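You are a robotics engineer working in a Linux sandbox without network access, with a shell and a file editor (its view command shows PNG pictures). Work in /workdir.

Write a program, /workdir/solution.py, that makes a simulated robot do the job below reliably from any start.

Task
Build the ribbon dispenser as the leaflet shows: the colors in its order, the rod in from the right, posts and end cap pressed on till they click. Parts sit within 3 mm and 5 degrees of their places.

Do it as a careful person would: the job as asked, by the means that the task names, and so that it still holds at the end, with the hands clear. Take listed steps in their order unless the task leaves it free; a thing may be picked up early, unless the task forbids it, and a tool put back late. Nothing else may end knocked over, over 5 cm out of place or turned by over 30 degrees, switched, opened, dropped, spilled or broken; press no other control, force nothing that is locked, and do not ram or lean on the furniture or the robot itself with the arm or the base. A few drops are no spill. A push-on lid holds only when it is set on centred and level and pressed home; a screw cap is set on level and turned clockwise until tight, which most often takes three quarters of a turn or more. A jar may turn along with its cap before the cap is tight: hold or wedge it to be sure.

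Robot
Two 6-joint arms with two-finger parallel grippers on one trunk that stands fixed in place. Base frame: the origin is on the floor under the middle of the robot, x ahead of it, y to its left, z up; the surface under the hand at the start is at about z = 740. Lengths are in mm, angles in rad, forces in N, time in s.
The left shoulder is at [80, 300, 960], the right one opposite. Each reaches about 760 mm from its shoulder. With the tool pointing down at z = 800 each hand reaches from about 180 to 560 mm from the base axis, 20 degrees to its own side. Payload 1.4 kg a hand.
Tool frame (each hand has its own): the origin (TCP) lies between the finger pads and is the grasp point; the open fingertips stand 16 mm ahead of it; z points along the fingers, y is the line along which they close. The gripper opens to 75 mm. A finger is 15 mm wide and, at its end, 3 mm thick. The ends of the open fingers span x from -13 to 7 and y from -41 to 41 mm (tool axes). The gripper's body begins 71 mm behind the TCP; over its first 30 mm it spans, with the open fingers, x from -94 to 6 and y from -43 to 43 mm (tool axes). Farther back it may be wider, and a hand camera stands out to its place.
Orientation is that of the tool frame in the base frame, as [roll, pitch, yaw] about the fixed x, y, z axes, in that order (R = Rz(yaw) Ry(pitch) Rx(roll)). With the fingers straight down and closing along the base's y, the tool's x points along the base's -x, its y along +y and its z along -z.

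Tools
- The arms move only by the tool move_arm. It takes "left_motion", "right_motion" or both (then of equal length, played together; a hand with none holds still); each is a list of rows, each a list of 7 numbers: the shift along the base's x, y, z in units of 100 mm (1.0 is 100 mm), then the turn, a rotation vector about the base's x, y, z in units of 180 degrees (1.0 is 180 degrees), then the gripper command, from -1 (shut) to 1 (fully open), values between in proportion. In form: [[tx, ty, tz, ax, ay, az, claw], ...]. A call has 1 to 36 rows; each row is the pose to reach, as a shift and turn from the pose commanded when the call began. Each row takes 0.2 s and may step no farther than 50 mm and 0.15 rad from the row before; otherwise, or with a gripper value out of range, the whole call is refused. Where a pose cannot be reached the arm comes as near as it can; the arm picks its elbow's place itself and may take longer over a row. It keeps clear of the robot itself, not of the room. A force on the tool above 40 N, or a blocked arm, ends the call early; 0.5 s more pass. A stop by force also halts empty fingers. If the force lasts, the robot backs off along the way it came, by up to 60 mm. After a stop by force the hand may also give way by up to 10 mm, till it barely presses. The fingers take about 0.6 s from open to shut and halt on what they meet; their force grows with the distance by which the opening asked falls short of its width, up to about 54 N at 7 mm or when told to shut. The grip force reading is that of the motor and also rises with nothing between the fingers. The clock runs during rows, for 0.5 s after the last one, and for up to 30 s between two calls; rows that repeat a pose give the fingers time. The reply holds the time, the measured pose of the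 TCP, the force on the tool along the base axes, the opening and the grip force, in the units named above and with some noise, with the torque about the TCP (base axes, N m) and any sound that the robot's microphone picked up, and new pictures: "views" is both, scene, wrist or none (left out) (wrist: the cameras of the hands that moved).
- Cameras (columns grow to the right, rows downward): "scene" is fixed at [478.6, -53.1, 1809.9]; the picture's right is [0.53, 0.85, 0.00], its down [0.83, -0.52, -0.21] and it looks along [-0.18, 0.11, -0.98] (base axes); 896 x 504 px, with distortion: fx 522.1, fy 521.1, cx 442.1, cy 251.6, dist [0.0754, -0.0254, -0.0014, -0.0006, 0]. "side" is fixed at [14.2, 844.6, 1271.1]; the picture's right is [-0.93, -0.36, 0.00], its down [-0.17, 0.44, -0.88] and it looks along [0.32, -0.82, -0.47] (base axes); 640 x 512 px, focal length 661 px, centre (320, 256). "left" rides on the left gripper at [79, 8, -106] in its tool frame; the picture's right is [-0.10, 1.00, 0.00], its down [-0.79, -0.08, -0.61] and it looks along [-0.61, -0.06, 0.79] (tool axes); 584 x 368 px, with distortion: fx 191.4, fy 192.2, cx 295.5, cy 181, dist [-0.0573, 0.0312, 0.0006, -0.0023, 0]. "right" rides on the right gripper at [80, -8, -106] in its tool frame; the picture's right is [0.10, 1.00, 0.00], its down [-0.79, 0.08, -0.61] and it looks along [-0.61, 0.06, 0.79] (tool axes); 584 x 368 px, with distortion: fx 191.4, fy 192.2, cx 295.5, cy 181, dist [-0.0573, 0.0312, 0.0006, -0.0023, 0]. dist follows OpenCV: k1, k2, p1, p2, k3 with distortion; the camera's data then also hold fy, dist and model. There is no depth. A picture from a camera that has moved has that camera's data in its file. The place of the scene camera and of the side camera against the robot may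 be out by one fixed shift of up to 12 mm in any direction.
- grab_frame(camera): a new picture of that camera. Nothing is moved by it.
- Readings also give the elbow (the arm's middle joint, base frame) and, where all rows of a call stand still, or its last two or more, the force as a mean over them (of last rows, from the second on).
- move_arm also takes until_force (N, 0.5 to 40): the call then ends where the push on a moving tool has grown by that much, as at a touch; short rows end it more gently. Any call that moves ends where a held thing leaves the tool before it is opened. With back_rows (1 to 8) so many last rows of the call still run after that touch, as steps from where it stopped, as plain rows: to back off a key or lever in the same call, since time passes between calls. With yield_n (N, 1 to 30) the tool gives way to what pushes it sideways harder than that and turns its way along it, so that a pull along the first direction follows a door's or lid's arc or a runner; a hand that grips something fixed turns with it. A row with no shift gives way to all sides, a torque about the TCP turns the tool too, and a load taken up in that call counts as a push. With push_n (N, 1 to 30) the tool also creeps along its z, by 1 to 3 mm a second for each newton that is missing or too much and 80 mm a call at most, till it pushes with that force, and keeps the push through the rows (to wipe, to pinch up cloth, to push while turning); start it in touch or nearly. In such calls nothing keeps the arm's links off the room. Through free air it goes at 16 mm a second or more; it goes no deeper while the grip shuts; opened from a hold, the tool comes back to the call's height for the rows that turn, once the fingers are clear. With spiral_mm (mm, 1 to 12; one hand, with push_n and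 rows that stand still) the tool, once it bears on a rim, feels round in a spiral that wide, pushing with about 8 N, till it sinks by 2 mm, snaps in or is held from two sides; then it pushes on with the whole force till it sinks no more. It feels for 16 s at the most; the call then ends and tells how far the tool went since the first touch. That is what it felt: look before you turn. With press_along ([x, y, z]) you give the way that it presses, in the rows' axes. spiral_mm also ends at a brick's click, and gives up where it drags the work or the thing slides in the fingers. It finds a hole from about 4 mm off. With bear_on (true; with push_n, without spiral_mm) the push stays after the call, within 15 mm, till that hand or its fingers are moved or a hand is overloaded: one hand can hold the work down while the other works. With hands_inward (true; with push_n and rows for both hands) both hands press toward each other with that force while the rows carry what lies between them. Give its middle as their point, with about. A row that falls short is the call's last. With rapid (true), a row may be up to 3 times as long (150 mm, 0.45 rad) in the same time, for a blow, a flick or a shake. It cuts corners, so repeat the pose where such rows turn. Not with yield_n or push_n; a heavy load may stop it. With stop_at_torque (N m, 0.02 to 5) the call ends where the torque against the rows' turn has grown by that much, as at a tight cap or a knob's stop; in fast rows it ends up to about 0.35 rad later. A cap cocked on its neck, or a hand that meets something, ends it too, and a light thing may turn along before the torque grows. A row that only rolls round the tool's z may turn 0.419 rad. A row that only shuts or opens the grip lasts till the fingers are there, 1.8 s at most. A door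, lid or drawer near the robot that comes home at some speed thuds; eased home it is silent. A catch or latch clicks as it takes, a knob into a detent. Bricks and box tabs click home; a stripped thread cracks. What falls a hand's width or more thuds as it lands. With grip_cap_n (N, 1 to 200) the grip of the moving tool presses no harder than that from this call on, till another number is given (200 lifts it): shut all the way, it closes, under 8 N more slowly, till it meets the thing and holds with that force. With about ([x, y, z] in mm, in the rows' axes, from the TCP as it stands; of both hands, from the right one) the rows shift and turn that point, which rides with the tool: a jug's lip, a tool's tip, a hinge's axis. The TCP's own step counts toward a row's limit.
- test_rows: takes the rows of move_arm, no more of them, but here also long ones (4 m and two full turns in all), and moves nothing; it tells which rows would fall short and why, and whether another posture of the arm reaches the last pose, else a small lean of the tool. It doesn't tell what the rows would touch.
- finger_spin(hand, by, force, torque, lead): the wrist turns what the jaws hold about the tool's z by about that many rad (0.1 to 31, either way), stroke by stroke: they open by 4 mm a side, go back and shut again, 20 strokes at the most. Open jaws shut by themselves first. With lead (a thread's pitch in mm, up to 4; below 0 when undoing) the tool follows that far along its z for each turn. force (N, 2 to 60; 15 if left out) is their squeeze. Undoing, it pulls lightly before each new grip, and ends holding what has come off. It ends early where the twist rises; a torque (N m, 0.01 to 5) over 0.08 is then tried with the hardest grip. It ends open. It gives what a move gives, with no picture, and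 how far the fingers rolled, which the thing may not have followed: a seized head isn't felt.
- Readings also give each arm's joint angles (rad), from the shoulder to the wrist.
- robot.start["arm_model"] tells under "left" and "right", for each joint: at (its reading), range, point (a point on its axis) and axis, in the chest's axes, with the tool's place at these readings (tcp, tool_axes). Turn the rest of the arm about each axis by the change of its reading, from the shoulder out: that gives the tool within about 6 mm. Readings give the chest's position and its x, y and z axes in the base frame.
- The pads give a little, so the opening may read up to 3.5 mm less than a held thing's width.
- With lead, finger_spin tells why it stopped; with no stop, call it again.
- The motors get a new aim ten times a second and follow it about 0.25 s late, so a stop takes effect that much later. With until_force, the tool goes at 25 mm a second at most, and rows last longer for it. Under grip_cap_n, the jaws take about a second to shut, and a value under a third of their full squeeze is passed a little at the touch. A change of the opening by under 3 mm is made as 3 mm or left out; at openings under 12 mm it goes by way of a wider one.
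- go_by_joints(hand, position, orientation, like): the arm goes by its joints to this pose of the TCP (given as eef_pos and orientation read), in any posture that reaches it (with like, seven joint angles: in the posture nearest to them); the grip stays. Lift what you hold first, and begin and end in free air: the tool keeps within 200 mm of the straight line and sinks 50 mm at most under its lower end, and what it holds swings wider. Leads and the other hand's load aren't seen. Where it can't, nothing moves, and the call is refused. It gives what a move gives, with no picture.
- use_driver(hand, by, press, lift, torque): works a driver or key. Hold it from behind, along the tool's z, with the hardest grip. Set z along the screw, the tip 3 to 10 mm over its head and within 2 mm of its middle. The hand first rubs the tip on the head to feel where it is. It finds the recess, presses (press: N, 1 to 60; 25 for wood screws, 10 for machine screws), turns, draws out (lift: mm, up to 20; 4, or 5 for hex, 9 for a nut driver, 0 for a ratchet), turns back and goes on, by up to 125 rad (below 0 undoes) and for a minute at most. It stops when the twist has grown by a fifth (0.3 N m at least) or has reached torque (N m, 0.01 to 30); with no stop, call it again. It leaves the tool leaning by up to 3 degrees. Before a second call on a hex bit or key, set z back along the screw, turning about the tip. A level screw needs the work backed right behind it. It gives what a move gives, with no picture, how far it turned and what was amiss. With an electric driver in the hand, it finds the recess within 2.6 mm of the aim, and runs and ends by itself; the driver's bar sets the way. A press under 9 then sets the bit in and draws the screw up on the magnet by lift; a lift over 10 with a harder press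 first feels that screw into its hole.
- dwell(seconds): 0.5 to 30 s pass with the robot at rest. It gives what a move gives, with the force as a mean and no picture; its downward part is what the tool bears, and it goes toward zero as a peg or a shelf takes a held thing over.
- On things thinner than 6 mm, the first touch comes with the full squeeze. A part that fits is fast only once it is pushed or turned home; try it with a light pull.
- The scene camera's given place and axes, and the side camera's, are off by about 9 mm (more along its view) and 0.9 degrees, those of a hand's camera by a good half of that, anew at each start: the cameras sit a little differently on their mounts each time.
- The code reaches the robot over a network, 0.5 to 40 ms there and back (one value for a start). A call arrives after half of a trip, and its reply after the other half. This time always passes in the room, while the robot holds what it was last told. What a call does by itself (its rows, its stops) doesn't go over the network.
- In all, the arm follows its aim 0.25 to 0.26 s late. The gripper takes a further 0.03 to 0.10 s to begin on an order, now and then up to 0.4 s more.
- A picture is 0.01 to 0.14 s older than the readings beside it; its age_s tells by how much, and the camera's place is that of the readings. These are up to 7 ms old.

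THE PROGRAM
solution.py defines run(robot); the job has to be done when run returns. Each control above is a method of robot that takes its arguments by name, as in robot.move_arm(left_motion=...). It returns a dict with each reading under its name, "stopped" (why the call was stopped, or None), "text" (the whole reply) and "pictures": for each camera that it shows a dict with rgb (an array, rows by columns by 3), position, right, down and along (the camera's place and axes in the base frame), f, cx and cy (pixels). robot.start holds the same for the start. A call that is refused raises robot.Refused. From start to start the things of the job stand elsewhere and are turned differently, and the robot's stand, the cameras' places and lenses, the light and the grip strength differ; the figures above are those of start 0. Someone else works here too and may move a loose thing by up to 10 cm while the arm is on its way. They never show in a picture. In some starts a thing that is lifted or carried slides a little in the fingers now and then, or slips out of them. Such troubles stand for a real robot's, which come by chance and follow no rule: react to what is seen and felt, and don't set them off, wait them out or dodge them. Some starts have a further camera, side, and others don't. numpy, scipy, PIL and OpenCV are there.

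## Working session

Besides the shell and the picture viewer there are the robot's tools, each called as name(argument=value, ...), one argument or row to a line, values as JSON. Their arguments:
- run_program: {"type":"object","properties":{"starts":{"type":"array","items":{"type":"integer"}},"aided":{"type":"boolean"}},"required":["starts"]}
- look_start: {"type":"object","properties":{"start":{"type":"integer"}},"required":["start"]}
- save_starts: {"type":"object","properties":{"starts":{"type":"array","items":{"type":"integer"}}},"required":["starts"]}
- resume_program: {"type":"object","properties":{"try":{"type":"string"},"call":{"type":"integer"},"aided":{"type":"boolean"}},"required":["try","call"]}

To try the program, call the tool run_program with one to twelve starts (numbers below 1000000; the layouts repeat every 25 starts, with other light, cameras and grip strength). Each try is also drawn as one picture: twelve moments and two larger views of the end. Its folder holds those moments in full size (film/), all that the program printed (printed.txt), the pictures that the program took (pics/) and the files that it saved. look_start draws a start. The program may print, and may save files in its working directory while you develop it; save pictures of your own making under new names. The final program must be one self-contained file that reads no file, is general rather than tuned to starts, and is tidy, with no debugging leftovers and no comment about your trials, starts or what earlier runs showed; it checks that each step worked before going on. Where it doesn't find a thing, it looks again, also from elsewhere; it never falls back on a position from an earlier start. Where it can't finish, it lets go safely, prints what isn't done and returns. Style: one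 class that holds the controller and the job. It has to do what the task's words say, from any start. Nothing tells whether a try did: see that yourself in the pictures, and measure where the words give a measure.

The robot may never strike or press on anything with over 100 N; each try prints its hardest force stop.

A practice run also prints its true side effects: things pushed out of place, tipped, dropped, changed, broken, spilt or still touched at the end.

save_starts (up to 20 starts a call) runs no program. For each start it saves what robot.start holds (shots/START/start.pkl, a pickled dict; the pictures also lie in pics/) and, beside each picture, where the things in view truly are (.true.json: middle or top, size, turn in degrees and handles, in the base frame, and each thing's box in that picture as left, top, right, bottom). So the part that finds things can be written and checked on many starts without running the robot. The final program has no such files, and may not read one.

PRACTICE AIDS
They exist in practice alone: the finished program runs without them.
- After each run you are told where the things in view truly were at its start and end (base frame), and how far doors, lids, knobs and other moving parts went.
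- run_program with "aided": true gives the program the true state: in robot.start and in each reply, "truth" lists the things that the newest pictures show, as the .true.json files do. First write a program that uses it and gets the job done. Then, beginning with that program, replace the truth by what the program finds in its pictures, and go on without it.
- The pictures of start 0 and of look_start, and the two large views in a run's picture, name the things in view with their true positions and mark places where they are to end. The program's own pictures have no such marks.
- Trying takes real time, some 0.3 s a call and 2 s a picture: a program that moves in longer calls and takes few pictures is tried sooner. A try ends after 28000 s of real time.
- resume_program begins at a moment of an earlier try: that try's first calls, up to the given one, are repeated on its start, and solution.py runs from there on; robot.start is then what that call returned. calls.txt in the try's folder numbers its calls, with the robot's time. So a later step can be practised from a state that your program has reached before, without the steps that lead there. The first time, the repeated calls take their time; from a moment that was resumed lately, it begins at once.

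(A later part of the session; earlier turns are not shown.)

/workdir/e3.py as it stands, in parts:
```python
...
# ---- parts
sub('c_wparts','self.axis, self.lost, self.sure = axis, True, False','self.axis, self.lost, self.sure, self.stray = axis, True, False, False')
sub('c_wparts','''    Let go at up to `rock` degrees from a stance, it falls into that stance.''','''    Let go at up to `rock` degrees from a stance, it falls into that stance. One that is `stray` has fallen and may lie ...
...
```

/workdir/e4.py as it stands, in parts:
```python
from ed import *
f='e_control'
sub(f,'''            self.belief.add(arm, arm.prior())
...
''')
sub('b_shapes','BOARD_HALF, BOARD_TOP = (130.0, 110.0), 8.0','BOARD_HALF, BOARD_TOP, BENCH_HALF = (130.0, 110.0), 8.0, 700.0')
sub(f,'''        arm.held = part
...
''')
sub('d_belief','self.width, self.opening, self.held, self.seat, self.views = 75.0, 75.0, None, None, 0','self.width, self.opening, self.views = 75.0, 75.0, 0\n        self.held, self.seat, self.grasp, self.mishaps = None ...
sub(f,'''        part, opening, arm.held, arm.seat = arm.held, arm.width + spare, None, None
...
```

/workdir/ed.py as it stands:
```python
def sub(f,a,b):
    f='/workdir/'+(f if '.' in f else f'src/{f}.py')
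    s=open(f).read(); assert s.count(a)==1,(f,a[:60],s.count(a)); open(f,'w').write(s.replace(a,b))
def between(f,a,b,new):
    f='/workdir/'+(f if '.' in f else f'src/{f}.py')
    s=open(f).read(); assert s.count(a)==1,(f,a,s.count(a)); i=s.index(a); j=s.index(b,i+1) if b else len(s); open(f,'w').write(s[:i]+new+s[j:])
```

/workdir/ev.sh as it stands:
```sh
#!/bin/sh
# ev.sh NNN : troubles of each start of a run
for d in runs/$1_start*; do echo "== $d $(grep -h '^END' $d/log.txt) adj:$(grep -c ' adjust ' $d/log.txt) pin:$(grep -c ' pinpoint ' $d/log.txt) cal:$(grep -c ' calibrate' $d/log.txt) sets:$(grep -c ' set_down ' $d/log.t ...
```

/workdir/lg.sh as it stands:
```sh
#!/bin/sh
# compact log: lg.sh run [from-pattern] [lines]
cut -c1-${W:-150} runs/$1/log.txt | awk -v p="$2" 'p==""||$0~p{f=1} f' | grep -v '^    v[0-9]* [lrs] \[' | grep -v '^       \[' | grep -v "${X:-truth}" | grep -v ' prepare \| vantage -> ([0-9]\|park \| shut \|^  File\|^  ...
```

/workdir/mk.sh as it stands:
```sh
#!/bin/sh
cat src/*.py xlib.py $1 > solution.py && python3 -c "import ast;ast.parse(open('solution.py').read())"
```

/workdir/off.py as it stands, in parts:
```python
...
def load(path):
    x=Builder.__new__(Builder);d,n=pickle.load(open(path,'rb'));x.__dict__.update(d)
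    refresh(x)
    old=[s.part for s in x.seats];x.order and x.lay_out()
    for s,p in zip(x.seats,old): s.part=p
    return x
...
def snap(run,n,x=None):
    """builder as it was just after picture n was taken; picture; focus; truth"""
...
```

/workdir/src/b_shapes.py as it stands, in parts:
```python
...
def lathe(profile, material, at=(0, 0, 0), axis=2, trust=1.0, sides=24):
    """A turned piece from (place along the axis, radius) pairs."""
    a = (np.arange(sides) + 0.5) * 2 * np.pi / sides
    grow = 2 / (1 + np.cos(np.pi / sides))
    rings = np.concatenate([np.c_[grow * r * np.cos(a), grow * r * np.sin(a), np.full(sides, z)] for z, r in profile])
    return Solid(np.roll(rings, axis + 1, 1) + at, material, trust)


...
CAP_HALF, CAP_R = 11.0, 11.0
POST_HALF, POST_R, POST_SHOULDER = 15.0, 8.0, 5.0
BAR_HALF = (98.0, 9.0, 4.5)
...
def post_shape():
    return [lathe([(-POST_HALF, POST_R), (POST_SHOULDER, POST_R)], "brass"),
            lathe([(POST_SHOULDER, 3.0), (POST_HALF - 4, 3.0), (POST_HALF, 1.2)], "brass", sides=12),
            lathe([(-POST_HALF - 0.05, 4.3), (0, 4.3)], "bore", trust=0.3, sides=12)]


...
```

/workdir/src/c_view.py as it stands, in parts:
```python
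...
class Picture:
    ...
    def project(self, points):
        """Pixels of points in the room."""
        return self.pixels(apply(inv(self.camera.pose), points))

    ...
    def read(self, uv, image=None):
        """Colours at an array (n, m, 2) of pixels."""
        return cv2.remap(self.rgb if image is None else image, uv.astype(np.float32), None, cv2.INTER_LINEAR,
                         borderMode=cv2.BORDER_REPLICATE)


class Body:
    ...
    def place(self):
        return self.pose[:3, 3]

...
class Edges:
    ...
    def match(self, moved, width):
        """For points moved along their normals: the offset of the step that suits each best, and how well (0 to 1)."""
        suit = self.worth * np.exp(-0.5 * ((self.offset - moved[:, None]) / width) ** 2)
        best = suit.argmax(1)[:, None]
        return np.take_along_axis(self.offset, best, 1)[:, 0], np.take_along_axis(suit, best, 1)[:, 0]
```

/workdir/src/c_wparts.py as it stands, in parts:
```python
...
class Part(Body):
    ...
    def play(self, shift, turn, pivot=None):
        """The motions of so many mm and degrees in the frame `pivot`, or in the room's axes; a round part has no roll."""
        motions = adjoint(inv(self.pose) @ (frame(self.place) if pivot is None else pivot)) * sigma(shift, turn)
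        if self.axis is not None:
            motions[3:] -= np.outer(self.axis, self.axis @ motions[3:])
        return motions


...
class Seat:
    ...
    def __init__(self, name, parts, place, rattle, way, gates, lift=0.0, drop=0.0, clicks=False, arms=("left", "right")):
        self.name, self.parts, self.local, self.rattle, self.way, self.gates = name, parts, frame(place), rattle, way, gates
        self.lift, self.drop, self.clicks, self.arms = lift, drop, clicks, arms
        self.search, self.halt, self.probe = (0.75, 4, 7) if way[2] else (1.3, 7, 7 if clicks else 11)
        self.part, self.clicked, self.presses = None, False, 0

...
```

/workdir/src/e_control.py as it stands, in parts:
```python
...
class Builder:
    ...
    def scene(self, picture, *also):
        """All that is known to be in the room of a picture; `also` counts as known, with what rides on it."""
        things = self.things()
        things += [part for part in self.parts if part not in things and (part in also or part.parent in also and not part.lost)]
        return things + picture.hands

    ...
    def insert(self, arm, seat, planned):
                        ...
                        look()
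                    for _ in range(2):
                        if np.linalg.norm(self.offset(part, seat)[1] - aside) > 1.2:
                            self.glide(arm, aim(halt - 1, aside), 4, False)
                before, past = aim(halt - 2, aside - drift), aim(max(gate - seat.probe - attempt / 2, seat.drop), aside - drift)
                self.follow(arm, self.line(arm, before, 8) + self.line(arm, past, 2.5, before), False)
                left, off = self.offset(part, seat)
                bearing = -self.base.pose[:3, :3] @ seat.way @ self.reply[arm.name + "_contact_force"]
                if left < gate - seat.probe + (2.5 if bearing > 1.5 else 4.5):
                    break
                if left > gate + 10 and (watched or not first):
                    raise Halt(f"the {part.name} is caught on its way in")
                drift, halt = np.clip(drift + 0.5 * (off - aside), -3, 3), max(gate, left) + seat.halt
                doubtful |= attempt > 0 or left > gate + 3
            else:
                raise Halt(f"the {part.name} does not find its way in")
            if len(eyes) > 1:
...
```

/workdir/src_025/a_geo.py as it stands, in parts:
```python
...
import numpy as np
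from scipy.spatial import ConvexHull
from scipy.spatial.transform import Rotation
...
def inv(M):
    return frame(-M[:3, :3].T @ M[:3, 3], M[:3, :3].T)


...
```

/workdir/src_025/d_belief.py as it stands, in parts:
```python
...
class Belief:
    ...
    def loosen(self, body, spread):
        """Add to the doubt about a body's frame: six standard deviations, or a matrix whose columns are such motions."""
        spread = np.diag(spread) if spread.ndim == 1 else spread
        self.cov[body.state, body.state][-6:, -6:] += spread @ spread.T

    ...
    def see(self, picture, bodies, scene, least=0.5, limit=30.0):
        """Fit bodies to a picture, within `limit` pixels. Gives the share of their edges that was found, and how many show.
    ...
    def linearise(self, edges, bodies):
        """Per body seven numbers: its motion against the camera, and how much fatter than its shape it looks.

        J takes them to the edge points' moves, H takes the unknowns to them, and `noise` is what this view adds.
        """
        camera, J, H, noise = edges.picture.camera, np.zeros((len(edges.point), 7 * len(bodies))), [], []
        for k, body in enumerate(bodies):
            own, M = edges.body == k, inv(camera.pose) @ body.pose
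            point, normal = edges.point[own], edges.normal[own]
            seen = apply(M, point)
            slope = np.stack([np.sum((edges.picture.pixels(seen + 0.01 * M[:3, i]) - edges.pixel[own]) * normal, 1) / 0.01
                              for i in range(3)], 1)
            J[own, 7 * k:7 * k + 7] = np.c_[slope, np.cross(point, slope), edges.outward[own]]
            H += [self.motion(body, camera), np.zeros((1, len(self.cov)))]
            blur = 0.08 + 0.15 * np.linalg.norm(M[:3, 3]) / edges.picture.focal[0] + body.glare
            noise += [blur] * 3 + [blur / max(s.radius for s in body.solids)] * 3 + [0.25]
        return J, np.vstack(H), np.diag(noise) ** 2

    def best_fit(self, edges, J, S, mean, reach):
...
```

```bash
cd /workdir && cat off.py | head -60; cat > t38.py <<'E'
import pickle,glob,sys,numpy as np
from off import *
def show(run,a,b):
    for k in range(a,b+1):
        L=pickle.load(open(f'runs/{run}/snap{k:03d}.pkl','rb'))[0]
        for h in L['held']:
            if h:
                n,st,par,loc,d=L['bodies'][L['parts'][h]]
                print(run,k,n,loc[:3,3].round(1),'axis',loc[:3,2].round(3),'sd',np.sqrt(np.diag(L['cov'][st,st]))[:3].round(1))
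show('026_start0',85,89);show('026_start10',78,83);show('026_start10',97,99);show('026_start12',72,78);show('026_start12',82,85)
E
python3 t38.py
```

```text
"""offline: load a state pickle with the current code"""
import sys,types,pickle,os,glob,time
code=''.join(open(f).read() for f in sorted(glob.glob('/workdir/src/*.py')))
m=types.ModuleType('<run_path>');exec(compile(code,'all.py','exec'),m.__dict__);sys.modules['<run_path>']=m
open('/workdir/all.py','w').write(code)
globals().update({k:v for k,v in m.__dict__.items() if not k.startswith('__')})
np.set_printoptions(precision=2,suppress=True,linewidth=170)
def nm(o):
    return '<%d %d %d|yaw %d lean %d side %d>'%(*o[:3,3],np.arctan2(-o[0,1],o[1,1])/DEG,np.arctan2(-o[2,0],-o[2,2])/DEG,np.arcsin(np.clip(o[2,1],-1,1))/DEG)
_x=open('/workdir/xlib.py').read();exec(_x[_x.index('def refresh'):_x.index('def run(')])
def load(path):
    x=Builder.__new__(Builder);d,n=pickle.load(open(path,'rb'));x.__dict__.update(d)
    refresh(x)
    old=[s.part for s in x.seats];x.order and x.lay_out()
    for s,p in zip(x.seats,old): s.part=p
    return x
import json
def pic(path,camera=None,hands=()):
    d=json.load(open(path+'.json'));d['rgb']=cv2.imread(path+'.png')[...,::-1];return Picture(d,camera,hands)
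def nominal_mount(run,arm):
    """camera pose in the read tool frame"""
    import glob
    d=pickle.load(open('/workdir/shots/%d/start.pkl'%int(run.split('start')[1]),'rb'))
    T=frame(d[arm.name+'_eef_pos'],Rotation.from_euler('xyz',d[arm.name+'_orientation']).as_matrix())
    return inv(T)@Picture(d['pictures'][arm.name]).pose
def pose_arm(x,run,arm,p):
    x.belief.moved(arm,joints(arm.side,p.pose@inv(nominal_mount(run,arm))))
def d6(d): return np.r_[d[:3],d[3:]/DEG]
def overlay(x,pic,out,k=2,bodies=None):
    sc=x.scene(pic);E=Edges(pic,bodies or [b for b in sc if b.state is not None and b not in x.arms and b is not x.leaflet],sc);E.search(3)
    im=cv2.resize(pic.rgb[...,::-1].astype(np.uint8),None,fx=k,fy=k,interpolation=cv2.INTER_CUBIC)
    o,s=E.match(np.zeros(len(E.pixel)),1.0)
    for p,ss in zip(E.pixel,s):
        q=(p+.5)*k-.5
        cv2.circle(im,tuple(np.round(q*16).astype(int)),14,(0,255,0) if ss>.5 else (0,200,255) if ss>.15 else (0,0,255),-1,cv2.LINE_AA,4)
    cv2.imwrite(out,im)
class Fake:
    def __init__(s,n): s.start=pickle.load(open('/workdir/shots/%d/start.pkl'%n,'rb'))
def snap(run,n,x=None):
    """builder as it was just after picture n was taken; picture; focus; truth"""
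    f=open(f'/workdir/runs/{run}/snap{n:03d}.pkl','rb');L,cam,d,truth,_=pickle.load(f)
    try: focus=pickle.load(f)
    except EOFError: focus=[]
    if x is None:
        r=Fake(int(run.split('start')[1])%25)
        if 'side' not in [b[0] for b in L['bodies']]: r.start['pictures'].pop('side',None)
        else: r.start['pictures'].setdefault('side',r.start['pictures']['scene'])
        x=Builder(r)
    B=x.belief
    if len(L['bodies'])>len(B.bodies): B.put(x.leaflet,np.eye(4))
    B.cov=L['cov'].copy()
    for b,(name,state,par,local,v) in zip(B.bodies,L['bodies']):
        assert b.name==name,(b.name,name);b.parent=None if par is None else B.bodies[par];b.local=local;b.__dict__.update({k:(w.copy() if isinstance(w,np.ndarray) else w) for k,w in v.items()})
    for a,h in zip(x.arms,L['held']): a.held=None if h is None else x.parts[h];a.set_width(a.width)
    x.order,x.edge,x.wall=L['order'],L['edge'],L['wall']
    if L['seated']:
        x.lay_out()
        for s,k in zip(x.seats,L['seated']): s.part=None if k is None else x.parts[k]
    d=dict(d);d['rgb']=cv2.imdecode(d['rgb'],1);c=(x.cameras|{a.name:a.camera for a in x.arms})[cam]
    return x,Picture(d,c,x.hands),[x.parts[k] for k in focus],truth
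026_start0 85 post [-1.1 -0.   4. ] axis [-0.17 -0.   -0.98] sd [1.  0.3 1. ]
026_start0 86 post [-2.9  0.1  7. ] axis [-0.23  0.   -0.97] sd [2.4 0.5 2.2]
026_start0 87 post [-3.7  0.1  8.1] axis [-0.25  0.   -0.97] sd [2.2 0.5 2. ]
026_start0 88 post [-4.4  0.2  9.2] axis [-0.26  0.   -0.96] sd [1.8 0.4 1.5]
026_start0 89 post [-4.4  0.2  9.1] axis [-0.26  0.   -0.96] sd [2.  0.5 1.8]
026_start10 78 post [ 0.7 -0.   8. ] axis [-0.18 -0.   -0.98] sd [0.8 0.7 1. ]
026_start10 79 post [-0.2  0.1  7.8] axis [-0.16  0.   -0.99] sd [1.  0.8 1.3]
026_start10 80 post [-0.7  0.1  8.2] axis [-0.15  0.   -0.99] sd [1.1 0.9 1.4]
026_start10 81 post [-0.7  0.1  8.1] axis [-0.14  0.   -0.99] sd [1.1 1.  1.5]
026_start10 82 post [-1.4  0.2  9.4] axis [-0.12  0.   -0.99] sd [1.8 1.6 2.6]
026_start10 97 post [-2.5  0.   8. ] axis [-0.17 -0.   -0.99] sd [0.7 0.8 1. ]
026_start10 98 post [-5.4  0.2 11.2] axis [-0.2   0.   -0.98] sd [1.5 1.6 2.2]
026_start12 72 post [-3.  -0.1  4.8] axis [-0.22  0.   -0.98] sd [0.3 1.2 1.1]
026_start12 73 post [-2.9 -0.   4.7] axis [-0.33  0.   -0.94] sd [0.5 1.4 1.4]
026_start12 74 post [-3.4 -0.1  4.9] axis [-0.32  0.   -0.95] sd [0.4 1.3 1.2]
026_start12 75 post [-4.1 -0.   5.6] axis [-0.32  0.   -0.95] sd [0.3 1.1 0.8]
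026_start12 76 post [-4.1 -0.   5.7] axis [-0.32  0.   -0.95] sd [0.4 1.5 1.3]
026_start12 77 post [-4.6  0.   6.2] axis [-0.33  0.   -0.94] sd [0.3 1.2 0.9]
026_start12 78 post [-4.6  0.   6.2] axis [-0.33  0.   -0.94] sd [0.3 1.2 0.9]
026_start12 82 post [0.6 0.  5.7] axis [-0.18 -0.   -0.98] sd [0.8 0.7 1. ]
026_start12 83 post [0.4 0.  5.8] axis [-0.18  0.   -0.98] sd [1.  0.8 1.3]
026_start12 84 post [-1.3  0.   8.2] axis [-0.22  0.   -0.98] sd [1.7 1.5 2.1]
```

```bash
cd /workdir && cat > t39.py <<'E'
import pickle,glob,sys,numpy as np,re
from off import *
def shapes(kind):
    top={'4':[(4,8.0)],'5':[(5,8.0)],'ch':[(4,8.0),(5,7.0)],'ch2':[(3,8.0),(5,6.0)],'3':[(3,8.)]}[kind]
    return [lathe([(-15,8.0)]+top,'brass'),lathe([(top[-1][0],3.0),(11,3.0),(15,1.2)],'brass',sides=12),lathe([(-15.05,4.3),(0,4.3)],'bore',trust=.3,sides=12)]
res={}
for f in sorted(glob.glob('runs/02[56]_start*/log.txt')):
    run=f.split('/')[1];L=open(f).read().split('\n')
    for i,l in enumerate(L):
        if re.match(r'\d+ \d+s insert \w+ post',l):
            m=[re.match(r'\s+v(\d+) [lr] \[base,post',k) for k in L[i-3:i]];m=[k for k in m if k]
            if not m: continue
            n=int(m[-1][1]);out=[]
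            for kind in ('3','4','5','ch','ch2'):
                x,p,focus,_=snap(run,n);part=focus[1];part.solids=shapes(kind);was=part.local
                x.belief.loosen(part,part.play((4,.3,4),(.5,8,.5),part.parent.pose))
                s,c=x.belief.see(p,[part],x.scene(p));d=(part.local-was)[:3,3]
                out.append('%s %.2f (%4.1f %4.1f)'%(kind,s,d[0],d[2]));res.setdefault(kind,[]).append((s,d[0],d[2]))
            print(run[2:],n,' | '.join(out))
for k,v in res.items(): print(k,np.mean(v,0),np.std(v,0))
E
python3 t39.py | tail -22
```

```text
6_start0 97 3 0.71 (-0.5 -1.0) | 4 0.58 (-0.1 -0.6) | 5 0.75 (-0.3  0.2) | ch 0.71 ( 0.1 -1.2) | ch2 0.73 (-0.4 -1.3)
6_start0 105 3 0.96 ( 1.1 -2.4) | 4 0.95 (-0.3 -0.2) | 5 0.93 (-2.3  2.9) | ch 0.87 (-0.0 -0.3) | ch2 0.95 ( 1.1 -2.7)
6_start10 78 3 0.83 (-0.6 -2.6) | 4 0.88 (-1.6 -1.1) | 5 0.86 (-1.7  0.7) | ch 0.78 (-1.4 -1.1) | ch2 0.86 (-0.5 -2.9)
6_start10 93 3 0.78 (-1.4  0.7) | 4 0.79 (-0.9  0.3) | 5 0.90 (-1.6  1.8) | ch 0.76 (-1.7  1.7) | ch2 0.83 (-0.3 -0.7)
6_start10 97 3 0.89 (-0.5 -0.9) | 4 0.78 (-1.5  1.1) | 5 0.92 (-2.8  3.2) | ch 0.87 (-1.1  0.3) | ch2 0.93 (-0.1 -1.7)
6_start10 108 3 0.84 (-0.1 -1.4) | 4 0.79 (-1.7  1.3) | 5 0.78 (-2.6  2.5) | ch 0.81 (-1.3  0.6) | ch2 0.78 (-0.7 -1.0)
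6_start12 65 3 0.76 ( 0.2 -1.6) | 4 0.88 ( 0.5 -1.8) | 5 0.91 (-1.8  1.6) | ch 0.85 (-0.5 -0.3) | ch2 0.91 ( 0.5 -2.5)
6_start12 68 3 0.83 ( 0.2 -2.4) | 4 0.83 (-1.8  0.3) | 5 0.88 (-2.8  2.1) | ch 0.77 (-1.5  0.1) | ch2 0.75 ( 0.7 -3.3)
6_start12 73 3 0.85 ( 1.3 -2.9) | 4 0.87 (-0.3 -0.5) | 5 0.86 (-1.9  2.1) | ch 0.87 (-0.9  0.2) | ch2 0.83 ( 1.4 -3.3)
6_start12 82 3 0.77 ( 0.1 -1.3) | 4 0.89 (-0.8  0.7) | 5 0.83 (-2.0  2.7) | ch 0.88 (-1.1  1.1) | ch2 0.79 ( 0.5 -2.0)
6_start12 97 3 0.87 ( 0.9 -2.6) | 4 0.94 (-0.9  0.2) | 5 0.90 (-2.3  2.4) | ch 0.74 (-0.4 -0.3) | ch2 0.91 ( 0.8 -2.4)
6_start3 66 3 0.69 ( 0.7 -2.0) | 4 0.77 (-0.6  0.7) | 5 0.69 (-1.7  2.6) | ch 0.75 (-1.6  2.2) | ch2 0.76 (-0.1 -0.1)
6_start3 70 3 0.79 (-0.5 -0.8) | 4 0.67 (-1.7  1.4) | 5 0.68 (-1.2  0.8) | ch 0.81 (-1.3  1.2) | ch2 0.79 (-0.6 -0.6)
6_start4 84 3 0.88 ( 0.8 -2.0) | 4 0.91 (-0.2 -0.2) | 5 0.86 (-1.1  1.3) | ch 0.93 (-0.7  0.6) | ch2 0.96 ( 0.6 -1.6)
6_start4 87 3 0.81 (-0.4 -0.3) | 4 0.79 (-1.6  1.6) | 5 0.76 (-2.5  3.9) | ch 0.87 (-2.0  2.4) | ch2 0.81 (-0.6 -0.2)
6_start7 75 3 0.69 ( 1.1 -3.0) | 4 0.69 ( 0.4 -1.2) | 5 0.75 (-0.8  1.1) | ch 0.77 ( 0.7 -1.4) | ch2 0.63 ( 0.6 -1.5)
6_start7 87 3 0.80 ( 0.3 -1.9) | 4 0.93 (-1.6  0.7) | 5 0.75 (-2.5  2.0) | ch 0.78 (-1.6  0.6) | ch2 0.84 ( 0.2 -2.1)
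3 [ 0.79  0.38 -1.55] [0.13 0.71 0.85]
4 [ 0.81 -0.7   0.25] [0.13 0.73 0.9 ]
5 [ 0.8  -1.79  2.1 ] [0.13 0.84 1.1 ]
ch [ 0.78 -0.89  0.54] [0.11 0.71 0.99]
ch2 [ 0.79  0.35 -1.63] [0.13 0.65 0.94]
```

```bash
cd /workdir && rm -f tmp/a.png; python3 - <<'E'
from off import *
ims=[]
for run,n in (('026_start0',85),('026_start10',97),('026_start12',83),('026_start3',0)):
    if not n: continue
    x,p,focus,_=snap(run,n);part=focus[1]
    uv=p.project(part.place[None])[0].astype(int)
    im=p.rgb[uv[1]-30:uv[1]+30,uv[0]-30:uv[0]+30,::-1].astype(np.uint8)
    ims.append(cv2.resize(im,None,fx=7,fy=7,interpolation=cv2.INTER_CUBIC))
cv2.imwrite('tmp/a.png',np.hstack(ims))
E
```

```text
(no output)
```

View /workdir/tmp/a.png

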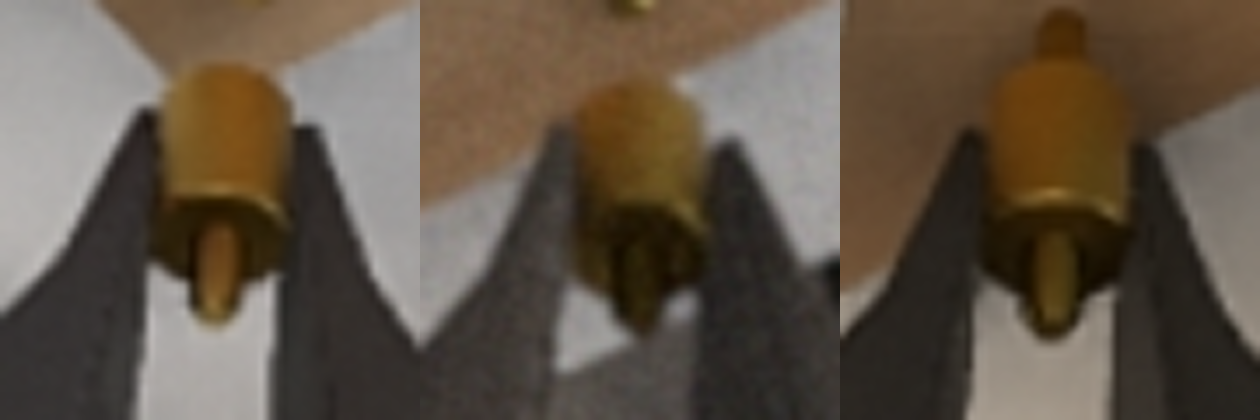

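```bash
cd /workdir && cat > e1.py <<'E'
from ed import *
sub('b_shapes','POST_HALF, POST_R, POST_SHOULDER = 15.0, 8.0, 5.0','POST_HALF, POST_R, POST_BEVEL, POST_SHOULDER = 15.0, 8.0, 3.8, 5.0')
sub('b_shapes','(POST_SHOULDER, POST_R)], "brass"),\n            lathe([(POST_SHOULDER, 3.0)','(POST_BEVEL, POST_R)], "brass"),\n            lathe([(POST_BEVEL, 3.0)')
sub('c_wparts','(0.75, 4, 7) if way[2]','(0.75, 4, 9 if clicks else 7) if way[2]')
sub('e_control','if left < gate - seat.probe + (2.5 if bearing > 1.5 else 4.5):','if seat.clicked or left < gate - seat.probe + (2.5 if bearing > 1.5 else 4.5):')
sub('d_belief','''            blur = 0.08 + 0.15 * np.linalg.norm(M[:3, 3]) / edges.picture.focal[0] + body.glare
            noise += [blur] * 3 + [blur / max(s.radius for s in body.solids)] * 3 + [0.25]
        return J, np.vstack(H), np.diag(noise) ** 2
''','''            blur, size = 0.08 + 0.15 * np.linalg.norm(M[:3, 3]) / edges.picture.focal[0] + body.glare, max(s.radius for s in body.solids)
            depth = np.r_[inv(M)[:3, 3] * body.glare / size, np.zeros(4)]
            noise.append(np.diag([blur] * 3 + [blur / size] * 3 + [0.25]) ** 2 + np.outer(depth, depth))
        return J, np.vstack(H), block_diag(*noise)
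''')
sub('a_geo','from scipy.spatial import ConvexHull','from scipy.linalg import block_diag\nfrom scipy.spatial import ConvexHull')
E
python3 e1.py && ./mk.sh && sed -i "s/('3','4','5','ch','ch2')/('4',)/; s/'4':\[(4,8.0)\]/'4':[(3.8,8.0)]/" t39.py && python3 t39.py | tail -1;  X=zzz W=150 ./lg.sh 026_start0 "fit divider" 70 | grep -B14 -A8 "jams"; for s in 4 7; do X=zzz W=150 ./lg.sh 026_start$s "fit purple" 170 | grep -B6 -A6 "HALT"; done
```

```text
4 [ 0.8  -0.54 -0.09] [0.12 0.54 0.59]
      off 10.8 [0.7 0.4 0. ]
      off 15.2 [-0.1 -0.6  0. ]
      off 5.5 [-0.2 -0.   0. ]
      off 0.1 [-0.1  0.5  0. ]
    misfit divider [0. 0. 0.] [-0.  -0.1  0. ]
85 145s fit divider
  plan -> (left <0 -1 20|90 10 0> 6 <403 -39 805|0 10 0> None) 0.1s
85 145s take left divider <0 -1 20|90 10 0> 6 16
92 160s insert left divider <403 -39 805|0 10 0>
      off 36.4 [ 0.8 -2.1  0. ]
      off 17.2 [ 1.4 -0.6  0. ]
      off 15.2 [ 0.5 -0.5  0. ]
      off 6.0 [-0.3 -0.8  0. ]
      off 4.6 [-0.2 -1.   0. ]
HALT the divider jams short of its seat
100 169s fit divider
103 172s insert left divider <403 -39 806|0 9 0>
      off 32.2 [-0.8  0.9  0. ]
      off 15.3 [-0.4  1.3  0. ]
      off 15.2 [-0.2  1.2  0. ]
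      off 3.5 [-0.2  0.8  0. ]
      off -0.3 [-0.   0.7  0. ]
    misfit divider [ 0. -0. -0.] [-0.  -0.1  0. ]
213 340s pinpoint post
    v53 find3 post True [ 387.4 -148.3  755.6] z [-0.91, 0.41, 0.06] x [-0.06, 0.03, -1.0] 4.2s [172, 168, 167] [12, 90]
  plan -> (right <-11 0 0|0 -180 90> 30 <329 -323 758|62 0 0> <329 -323 747|-27 90 0>) 4.3s
224 380s take right post <-11 0 0|0 -180 90> 30
232 398s set_down right <329 -323 758|62 0 0> <329 -323 747|-27 90 0>
    v56 find1 post True [ 329.5 -322.6  748. ] z [-0.9, 0.44, 0.0] x [-0.0, 0.0, -1.0] 0.5s [63, 62, 61] [40]
HALT the post is not where it was
238 406s pinpoint post
    v59 find3 post True [ 329.6 -323.2  748.1] z [-0.88, 0.47, -0.03] x [0.02, -0.02, -1.0] 2.2s [158, 156, 155] [12, 90]
  plan -> (right <-7 0 1|180 -50 0> 16 <320 -73 766|135 -29 0> <324 -77 763|85 -180 0>) 3.9s
245 420s take right post <-7 0 1|180 -50 0> 16
252 437s set_down right <320 -73 766|135 -29 0> <324 -77 763|85 -180 0>
    v62 find1 post False [321.6 -74.9 763.3] z [0.0, 0.0, 1.0] x [0.72, -0.7, -0.0] 0.6s [37, 0] [45, 30]
      off 48.0 [-1.3  0.8  0. ]
      off 39.6 [0.9 0.9 0. ]
    misfit purple spool [ 0.1 -0.2 -0.1] [ 0.  -0.1  0. ]
    v46 find1 post False [ 266.5 -165.7  748.1] z [-0.36, -0.93, 0.0] x [0.0, -0.0, -1.0] 0.6s [73, 72, 0] [96, 30]
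  plan -> (right <-9 0 2|180 -50 0> 16 <296 -128 767|118 -40 0> <300 -135 763|28 -180 0>) 6.1s
192 298s take right post <-9 0 2|180 -50 0> 16
HALT the post is not where it was
    v48 find1 post True [251.7 -71.8 748.1] z [0.64, -0.76, -0.01] x [-0.02, -0.01, -1.0] 0.6s [61, 59, 45] [4]
197 320s pinpoint post
    v51 find3 post True [251.5 -71.6 747.6] z [0.65, -0.76, -0.01] x [-0.02, -0.0, -1.0] 2.6s [115, 113, 112] [12, 90]
  plan -> (right <-10 0 1|0 59 0> 16 <284 44 757|69 50 0> <287 53 755|-120 -180 0>) 6.9s
206 350s take right post <-10 0 1|0 59 0> 16
211 370s set_down right <284 44 757|69 50 0> <287 53 755|-120 -180 0>
```

run_program(
  starts=[16,18,21,22,23,24],
  aided=true,
)

```text
start 16: the program ran to its end; ended at 755 s after 411 calls; force stops 0; side effects: none; picture: runs/027_start16/film.png
truly, at the start (base frame, mm): dispenser base middle [355.0, -37.0, 758.0], turned 67.0 degrees; white divider middle [335.0, 377.0, 779.0], turned -97.0 degrees; white divider middle [330.0, 331.0, 779.0], turned -97.0 degrees; white divider middle [325.0, 285.0, 779.0], turned -97.0 degrees; white divider middle [319.0, 239.0, 779.0], turned -97.0 degrees; white divider middle [314.0, 194.0, 779.0], turned -97.0 degrees; pink ribbon spool middle [436.0, 240.0, 776.0], turned -7.0 degrees; green ribbon spool middle [429.0, 176.0, 776.0], turned -7.0 degrees; yellow ribbon spool middle [451.0, 367.0, 776.0], turned -7.0 degrees; purple ribbon spool middle [443.0, 304.0, 776.0], turned -7.0 degrees; spool rod middle [482.0, -331.0, 764.0], turned 173.0 degrees; dark guide bar middle [418.0, -322.0, 760.0], turned -97.0 degrees; rod end cap middle [333.0, -387.0, 759.0], turned -7.0 degrees; brass guide post middle [353.0, -233.0, 763.0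], turned 83.0 degrees; brass guide post middle [346.0, -269.0, 756.0], turned 125.0 degrees; spool board middle [379.0, 279.0, 750.0], turned -97.0 degrees
truly, at the end (base frame, mm): dispenser base middle [376.0, 1.0, 758.0], turned -89.0 degrees; white divider middle [398.0, -82.0, 785.0], turned -89.0 degrees; white divider middle [397.0, -41.0, 785.0], turned -89.0 degrees; white divider middle [396.0, 1.0, 785.0], turned -88.0 degrees; white divider middle [395.0, 44.0, 785.0], turned -89.0 degrees; white divider middle [394.0, 85.0, 785.0], turned -89.0 degrees; pink ribbon spool middle [395.0, 64.0, 794.0], turned 1.0 degrees; green ribbon spool middle [396.0, 24.0, 794.0], turned 1.0 degrees; yellow ribbon spool middle [397.0, -18.0, 794.0], turned 1.0 degrees; purple ribbon spool middle [399.0, -60.0, 794.0], turned 1.0 degrees; spool rod middle [396.0, 2.0, 794.0], turned -179.0 degrees; dark guide bar middle [329.0, -1.0, 791.0], turned -89.0 degrees; rod end cap middle [394.0, 103.0, 794.0], turned 1.0 degrees; brass guide post middle [330.0, -84.0, 781.0], turned 20.0 degrees; brass guide post middle [326.0, 84.0, 781.0], turned 180.0 degrees; rod board middle [412.0, -321.0, 752.0], turned -97.0 degrees
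The dispenser is built.

start 18: the program ran to its end; ended at 737 s after 401 calls; force stops 0; side effects: none; picture: runs/027_start18/film.png
truly, at the start (base frame, mm): dispenser base middle [470.0, 27.0, 758.0], turned -127.0 degrees; white divider middle [348.0, 429.0, 779.0], turned -91.0 degrees; white divider middle [347.0, 383.0, 779.0], turned -91.0 degrees; white divider middle [346.0, 337.0, 779.0], turned -91.0 degrees; white divider middle [345.0, 291.0, 779.0], turned -91.0 degrees; white divider middle [345.0, 245.0, 779.0], turned -91.0 degrees; pink ribbon spool middle [462.0, 303.0, 776.0], turned -1.0 degrees; green ribbon spool middle [460.0, 239.0, 776.0], turned -1.0 degrees; yellow ribbon spool middle [464.0, 431.0, 776.0], turned -1.0 degrees; purple ribbon spool middle [463.0, 367.0, 776.0], turned -1.0 degrees; spool rod middle [517.0, -287.0, 764.0], turned -169.0 degrees; dark guide bar middle [452.0, -298.0, 760.0], turned -79.0 degrees; rod end cap middle [392.0, -386.0, 759.0], turned 11.0 degrees; brass guide post middle [356.0, -252.0, 756.0], turned -33.0 degrees; brass guide post middle [370.0, -316.0, 756.0], turned -11.0 degrees; rod board middle [447.0, -299.0, 752.0], turned -79.0 degrees
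truly, at the end (base frame, mm): dispenser base middle [403.0, 12.0, 758.0], turned -89.0 degrees; white divider middle [424.0, -72.0, 785.0], turned -89.0 degrees; white divider middle [423.0, -30.0, 785.0], turned -89.0 degrees; white divider middle [423.0, 12.0, 785.0], turned -89.0 degrees; white divider middle [422.0, 54.0, 785.0], turned -89.0 degrees; white divider middle [422.0, 96.0, 785.0], turned -89.0 degrees; pink ribbon spool middle [422.0, 75.0, 794.0], turned 0.0 degrees; green ribbon spool middle [424.0, 32.0, 794.0], turned -179.0 degrees; yellow ribbon spool middle [423.0, -9.0, 794.0], turned 1.0 degrees; purple ribbon spool middle [424.0, -52.0, 794.0], turned 1.0 degrees; spool rod middle [423.0, 12.0, 794.0], turned -179.0 degrees; dark guide bar middle [355.0, 12.0, 791.0], turned 91.0 degrees; rod end cap middle [421.0, 113.0, 794.0], turned -179.0 degrees; brass guide post middle [356.0, -72.0, 781.0], turned -46.0 degrees; brass guide post middle [354.0, 96.0, 781.0], turned -89.0 degrees; rod board middle [447.0, -299.0, 752.0], turned -79.0 degrees
The dispenser is built.

start 21: the program ran to its end; ended at 856 s after 449 calls; force stops 0; side effects: none; picture: runs/027_start21/film.png
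truly, at the start (base frame, mm): dispenser base middle [399.0, -51.0, 758.0], turned -99.0 degrees; white divider middle [267.0, 356.0, 779.0], turned -91.0 degrees; white divider middle [266.0, 310.0, 779.0], turned -91.0 degrees; white divider middle [265.0, 264.0, 779.0], turned -91.0 degrees; white divider middle [264.0, 218.0, 779.0], turned -91.0 degrees; white divider middle [263.0, 172.0, 779.0], turned -91.0 degrees; pink ribbon spool middle [380.0, 230.0, 776.0], turned -1.0 degrees; green ribbon spool middle [379.0, 166.0, 776.0], turned -1.0 degrees; yellow ribbon spool middle [383.0, 358.0, 776.0], turned -1.0 degrees; purple ribbon spool middle [381.0, 294.0, 776.0], turned -1.0 degrees; spool rod middle [428.0, -318.0, 764.0], turned -177.0 degrees; dark guide bar middle [363.0, -321.0, 760.0], turned -87.0 degrees; rod end cap middle [292.0, -400.0, 759.0], turned 3.0 degrees; brass guide post middle [249.0, -243.0, 756.0], turned -162.0 degrees; brass guide post middle [302.0, -284.0, 756.0], turned -27.0 degrees; spool board middle [320.0, 263.0, 750.0], turned -91.0 degrees
truly, at the end (base frame, mm): dispenser base middle [398.0, -11.0, 758.0], turned -91.0 degrees; white divider middle [416.0, -95.0, 785.0], turned -91.0 degrees; white divider middle [417.0, -54.0, 785.0], turned -91.0 degrees; white divider middle [418.0, -11.0, 785.0], turned -91.0 degrees; white divider middle [419.0, 31.0, 785.0], turned -91.0 degrees; white divider middle [419.0, 73.0, 785.0], turned -91.0 degrees; pink ribbon spool middle [419.0, 55.0, 794.0], turned -1.0 degrees; green ribbon spool middle [419.0, 8.0, 794.0], turned -1.0 degrees; yellow ribbon spool middle [419.0, -34.0, 794.0], turned -1.0 degrees; purple ribbon spool middle [417.0, -74.0, 794.0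], turned -1.0 degrees; spool rod middle [417.0, -11.0, 794.0], turned 179.0 degrees; dark guide bar middle [350.0, -10.0, 791.0], turned 89.0 degrees; rod end cap middle [420.0, 90.0, 794.0], turned -1.0 degrees; brass guide post middle [349.0, -94.0, 781.0], turned -64.0 degrees; brass guide post middle [352.0, 74.0, 781.0], turned -20.0 degrees; rod board middle [357.0, -321.0, 752.0], turned -87.0 degrees
The dispenser is built.

start 22: the program ran to its end; ended at 680 s after 395 calls; force stops 0; side effects: none; picture: runs/027_start22/film.png
truly, at the start (base frame, mm): dispenser base middle [403.0, -40.0, 758.0], turned 148.0 degrees; white divider middle [369.0, 361.0, 779.0], turned -92.0 degrees; white divider middle [368.0, 315.0, 779.0], turned -92.0 degrees; white divider middle [366.0, 269.0, 779.0], turned -92.0 degrees; white divider middle [365.0, 223.0, 779.0], turned -92.0 degrees; white divider middle [364.0, 177.0, 779.0], turned -92.0 degrees; pink ribbon spool middle [481.0, 234.0, 776.0], turned -2.0 degrees; green ribbon spool middle [479.0, 170.0, 776.0], turned -2.0 degrees; yellow ribbon spool middle [485.0, 362.0, 776.0], turned -2.0 degrees; purple ribbon spool middle [483.0, 298.0, 776.0], turned -2.0 degrees; spool rod middle [510.0, -317.0, 764.0], turned -169.0 degrees; dark guide bar middle [446.0, -328.0, 760.0], turned -79.0 degrees; rod end cap middle [386.0, -417.0, 759.0], turned 11.0 degrees; brass guide post middle [337.0, -268.0, 756.0], turned 45.0 degrees; brass guide post middle [349.0, -302.0, 756.0], turned 1.0 degrees; rod board middle [441.0, -329.0, 752.0], turned -79.0 degrees
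truly, at the end (base frame, mm): dispenser base middle [395.0, -3.0, 758.0], turned -90.0 degrees; white divider middle [414.0, -87.0, 785.0], turned -90.0 degrees; white divider middle [414.0, -45.0, 785.0], turned -90.0 degrees; white divider middle [415.0, -3.0, 785.0], turned -90.0 degrees; white divider middle [415.0, 39.0, 785.0], turned -90.0 degrees; white divider middle [415.0, 80.0, 785.0], turned -90.0 degrees; pink ribbon spool middle [415.0, 61.0, 794.0], turned 0.0 degrees; green ribbon spool middle [415.0, 19.0, 794.0], turned 0.0 degrees; yellow ribbon spool middle [414.0, -23.0, 794.0], turned 0.0 degrees; purple ribbon spool middle [415.0, -64.0, 794.0], turned 0.0 degrees; spool rod middle [414.0, -3.0, 794.0], turned 180.0 degrees; dark guide bar middle [347.0, -3.0, 791.0], turned 90.0 degrees; rod end cap middle [414.0, 98.0, 794.0], turned 180.0 degrees; brass guide post middle [347.0, -87.0, 781.0], turned 85.0 degrees; brass guide post middle [347.0, 81.0, 781.0], turned -111.0 degrees; rod board middle [440.0, -329.0, 752.0], turned -78.0 degrees
The dispenser is built.

start 23: the program ran to its end; ended at 684 s after 350 calls; force stops 0; side effects: none; picture: runs/027_start23/film.png
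truly, at the start (base frame, mm): dispenser base middle [401.0, 89.0, 758.0], turned -100.0 degrees; white divider middle [235.0, 471.0, 779.0], turned -79.0 degrees; white divider middle [243.0, 426.0, 779.0], turned -79.0 degrees; white divider middle [252.0, 380.0, 779.0], turned -79.0 degrees; white divider middle [261.0, 335.0, 779.0], turned -79.0 degrees; white divider middle [269.0, 290.0, 779.0], turned -79.0 degrees; pink ribbon spool middle [372.0, 371.0, 776.0], turned 11.0 degrees; green ribbon spool middle [384.0, 308.0, 776.0], turned 11.0 degrees; yellow ribbon spool middle [348.0, 496.0, 776.0], turned 11.0 degrees; purple ribbon spool middle [360.0, 433.0, 776.0], turned 11.0 degrees; spool rod middle [434.0, -232.0, 764.0], turned -156.0 degrees; dark guide bar middle [374.0, -257.0, 760.0], turned -66.0 degrees; rod end cap middle [334.0, -356.0, 759.0], turned 24.0 degrees; brass guide post middle [241.0, -189.0, 756.0], turned -20.0 degrees; brass guide post middle [240.0, -244.0, 756.0], turned 167.0 degrees; rod board middle [369.0, -259.0, 752.0], turned -66.0 degrees
truly, at the end (base frame, mm): dispenser base middle [391.0, 39.0, 758.0], turned -89.0 degrees; white divider middle [412.0, -44.0, 785.0], turned -89.0 degrees; white divider middle [411.0, -3.0, 785.0], turned -89.0 degrees; white divider middle [410.0, 40.0, 785.0], turned -89.0 degrees; white divider middle [409.0, 82.0, 785.0], turned -89.0 degrees; white divider middle [408.0, 123.0, 785.0], turned -89.0 degrees; pink ribbon spool middle [409.0, 101.0, 794.0], turned 1.0 degrees; green ribbon spool middle [410.0, 61.0, 794.0], turned 1.0 degrees; yellow ribbon spool middle [411.0, 20.0, 794.0], turned 1.0 degrees; purple ribbon spool middle [412.0, -22.0, 794.0], turned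 1.0 degrees; spool rod middle [409.0, 39.0, 794.0], turned -179.0 degrees; dark guide bar middle [343.0, 38.0, 791.0], turned 91.0 degrees; rod end cap middle [407.0, 140.0, 794.0], turned 1.0 degrees; brass guide post middle [345.0, -46.0, 781.0], turned 100.0 degrees; brass guide post middle [341.0, 122.0, 781.0], turned -161.0 degrees; spool board middle [306.0, 391.0, 750.0], turned -79.0 degrees
The dispenser is built.

start 24: the program ran to its end; ended at 614 s after 351 calls; force stops 0; side effects: none; picture: runs/027_start24/film.png
truly, at the start (base frame, mm): dispenser base middle [482.0, 9.0, 758.0], turned -83.0 degrees; white divider middle [385.0, 421.0, 779.0], turned -84.0 degrees; white divider middle [390.0, 375.0, 779.0], turned -84.0 degrees; white divider middle [394.0, 329.0, 779.0], turned -84.0 degrees; white divider middle [399.0, 283.0, 779.0], turned -84.0 degrees; white divider middle [404.0, 238.0, 779.0], turned -84.0 degrees; pink ribbon spool middle [513.0, 309.0, 776.0], turned 6.0 degrees; green ribbon spool middle [519.0, 245.0, 776.0], turned 6.0 degrees; yellow ribbon spool middle [500.0, 436.0, 776.0], turned 6.0 degrees; purple ribbon spool middle [506.0, 373.0, 776.0], turned 6.0 degrees; spool rod middle [574.0, -282.0, 764.0], turned -180.0 degrees; dark guide bar middle [509.0, -281.0, 760.0], turned -90.0 degrees; rod end cap middle [433.0, -357.0, 759.0], turned 0.0 degrees; brass guide post middle [395.0, -197.0, 756.0], turned 140.0 degrees; brass guide post middle [415.0, -300.0, 756.0], turned 2.0 degrees; spool board middle [449.0, 335.0, 750.0], turned -84.0 degrees
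truly, at the end (base frame, mm): dispenser base middle [400.0, 9.0, 758.0], turned -91.0 degrees; white divider middle [419.0, -75.0, 785.0], turned -91.0 degrees; white divider middle [420.0, -34.0, 785.0], turned -91.0 degrees; white divider middle [420.0, 8.0, 785.0], turned -91.0 degrees; white divider middle [420.0, 50.0, 785.0], turned -91.0 degrees; white divider middle [420.0, 92.0, 785.0], turned -91.0 degrees; pink ribbon spool middle [420.0, 71.0, 794.0], turned -1.0 degrees; green ribbon spool middle [420.0, 29.0, 794.0], turned 0.0 degrees; yellow ribbon spool middle [419.0, -11.0, 794.0], turned -1.0 degrees; purple ribbon spool middle [420.0, -53.0, 794.0], turned -1.0 degrees; spool rod middle [420.0, 7.0, 794.0], turned 180.0 degrees; dark guide bar middle [352.0, 9.0, 791.0], turned 89.0 degrees; rod end cap middle [420.0, 108.0, 794.0], turned 180.0 degrees; brass guide post middle [351.0, -75.0, 781.0], turned -132.0 degrees; brass guide post middle [353.0, 93.0, 781.0], turned -122.0 degrees; spool board middle [449.0, 335.0, 750.0], turned -84.0 degrees
The dispenser is built.
```

```bash
cd /workdir && ./ev.sh 027; grep -n -A75 "inspect" runs/027_start21/log.txt | cut -c1-170 | grep -v "misfit divider\|vantage" | head -60
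```

```text
== runs/027_start16 END 14 86 pictures, cpu 89 odd [14, 23] adj:1 pin:1 cal:1 sets:2
   ! 68 stopped in row 3 (left hand): the held thing left the tool; the commanded pose is now the measured one
HALT stopped in row 3 (left hand): the held thing left the tool; the commanded pose is now the measured one
== runs/027_start18 END 14 92 pictures, cpu 91 odd [12, 15] adj:1 pin:0 cal:1 sets:5
== runs/027_start21 END 14 96 pictures, cpu 113 odd [45, 8] adj:6 pin:0 cal:1 sets:4
HALT the fingers did not close on the pink spool
   ! 390 stopped in row 2 (left hand): the held thing left the tool; the commanded pose is now the measured one
HALT stopped in row 2 (left hand): the held thing left the tool; the commanded pose is now the measured one
== runs/027_start22 END 14 91 pictures, cpu 79 odd [7, 13] adj:0 pin:0 cal:1 sets:3
HALT the divider jams short of its seat
== runs/027_start23 END 14 85 pictures, cpu 110 odd [17, 25] adj:0 pin:0 cal:1 sets:4
== runs/027_start24 END 14 82 pictures, cpu 72 odd [11, 13] adj:0 pin:0 cal:1 sets:3
433:366 680s inspect
435-366 680s park right
436-    v84 l [base,divi,divi,divi,divi,divi,pink,gree,yell,purp,rod,end ,post,post,bar] base8 base8 rod 9 pink7 pink7 gree7 gree7 yell6 yell6 purp8 purp8 bar7 bar7 end 5
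438-369 691s park left
439-    v85 r [base,divi,divi,divi,divi,divi,pink,gree,yell,purp,rod,end ,post,post,bar] base8 spoo9 rod 9 purp9 yell7 yell8 gree8 gree8 pink8 pink8 rod5 rod5 bar9 divi9 
440-372 701s adjust pink spool
441-372 701s take left pink spool <-1 7 39|yaw 89 lean -10 side 0> 30 9
442-372 701s park right
443-    v86 l [pink] base8 spoo10 rod 9 pink8 gree8 yell7 purp8 rod8 bar6 end 7 divi7 divi8 divi9 divi8 divi8 
444-        truth pink ribbon spool [419, 49, 794] -1.0 90
445-    shut 0.0 43.9
446-HALT the fingers did not close on the pink spool
447-381 719s adjust pink spool
450-    v87 l [pink] base9 spoo9 gree8 yell9 end 9 divi8 divi9 divi9 bar8 purp7 divi9 pink8 
451-384 723s take left pink spool <-1 4 39|yaw 89 lean 0 side 0> 30 9
452-    v88 l [pink] base7 spoo10 rod 9 gree8 yell7 purp6 rod8 bar5 end 6 divi6 divi8 divi9 divi9 divi8 pink7 pink7 
453-        truth pink ribbon spool [419, 51, 794] -10.0 92
454-        truth rod end cap [420, 87, 794] 0.0 90
455-    shut 28.5 58.1
456-   ! 390 stopped in row 2 (left hand): the held thing left the tool; the commanded pose is now the measured one
457-HALT stopped in row 2 (left hand): the held thing left the tool; the commanded pose is now the measured one
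458-393 735s adjust yellow spool
459-393 735s take right yellow spool <1 13 37|yaw 90 lean -20 side 0> 30 9
460-393 735s park left
461-    v89 r [yell] base7 spoo9 rod 9 yell8 yell8 purp8 gree8 rod4 bar6 end 8 divi8 divi8 divi3 divi7 divi3 
462-    shut 29.1 58.1
463-        truth yellow ribbon spool [419, -35, 794] -1.0 90
464-403 752s adjust purple spool
465-403 752s take right purple spool <0 13 37|yaw 90 lean -19 side 0> 30 9
466-    v90 r [purp] base9 rod 9 spoo9 purp8 yell8 gree8 rod3 bar6 divi8 divi9 end 8 divi10 divi7 divi3 
467-    shut 28.8 58.0
468-        truth purple ribbon spool [417, -75, 795] 3.0 89
469:413 763s inspect
471-413 763s park right
472-    v91 l [base,divi,divi,divi,divi,divi,pink,gree,yell,purp,rod,end ,post,post,bar] base8 base8 spoo9 rod 9 gree8 yell7 yell7 purp8 purp8 rod0 rod0 bar7 bar7 end 8 d
474-417 778s park left
475-    v92 r [base,divi,divi,divi,divi,divi,pink,gree,yell,purp,rod,end ,post,post,bar] base9 spoo9 rod 10 purp9 yell8 yell9 gree8 rod4 rod4 bar6 bar6 divi9 divi10 end 9
476-420 790s adjust yellow spool
477-420 790s take right yellow spool <-1 13 37|yaw 90 lean -20 side 0> 30 9
478-    v93 r [yell] base8 spoo9 rod 9 yell9 purp9 gree8 rod3 bar6 end 9 divi9 divi9 divi8 divi7 divi6 
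479-    shut 28.8 57.6
480:430 802s inspect
482-430 802s park right
483-    v94 l [base,divi,divi,divi,divi,divi,pink,gree,yell,purp,rod,end ,post,post,bar] base7 base8 rod 9 spoo8 gree7 gree7 yell6 yell6 purp6 purp7 rod0 rod0 bar7 bar8 e
485-434 817s park left
486-    v95 r [base,divi,divi,divi,divi,divi,pink,gree,yell,purp,rod,end ,post,post,bar] base8 spoo9 purp9 yell8 yell8 gree8 rod6 rod6 bar7 bar7 post7 post7 divi10 divi9 
487-437 829s adjust end cap
488-437 829s take right rod <104 0 6|yaw 0 lean -40 side 0> 22.0 13
489-    v96 r [rod] base9 rod 10 purp8 yell8 gree8 rod5 rod5 bar8 post9 divi9 divi8 divi8 divi9 divi7 
490-    shut 20.4 58.0
491-       [('r', [414.5, -116.9, 801.7], [0.0, 0.5, -0.2], [-0.11, 0.0, 0.02])]
492-        truth spool rod [416, -10, 796] 174.0 89
493-        truth rod end cap [418, 91, 798] 4.0 89
494-       [('r', [413.8, -116.0, 801.7], [0.2, -0.6, -0.3], [-0.08, -0.05, -0.06])]
495-       [('r', [414.2, -116.8, 800.7], [-0.4, -0.1, 0.0], [-0.07, -0.01, 0.01])]
496-448 852s park left
497-448 852s park right
503-    misfit pink spool [-0.7 -0.5  1. ] [0.  0.2 0.2] doubt [2.9 0.9 0.5 0.  1.4 1.4]
504-    misfit green spool [ 1.2 -0.  -0.4] [-0.  -0.2  0.1] doubt [0.3 0.2 0.2 0.  0.4 0.4]
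505-    misfit yellow spool [ 0.8  0.4 -0.3] [-0.   0.8  0.2] doubt [0.3 0.2 0.3 0.  0.5 0.4]
```

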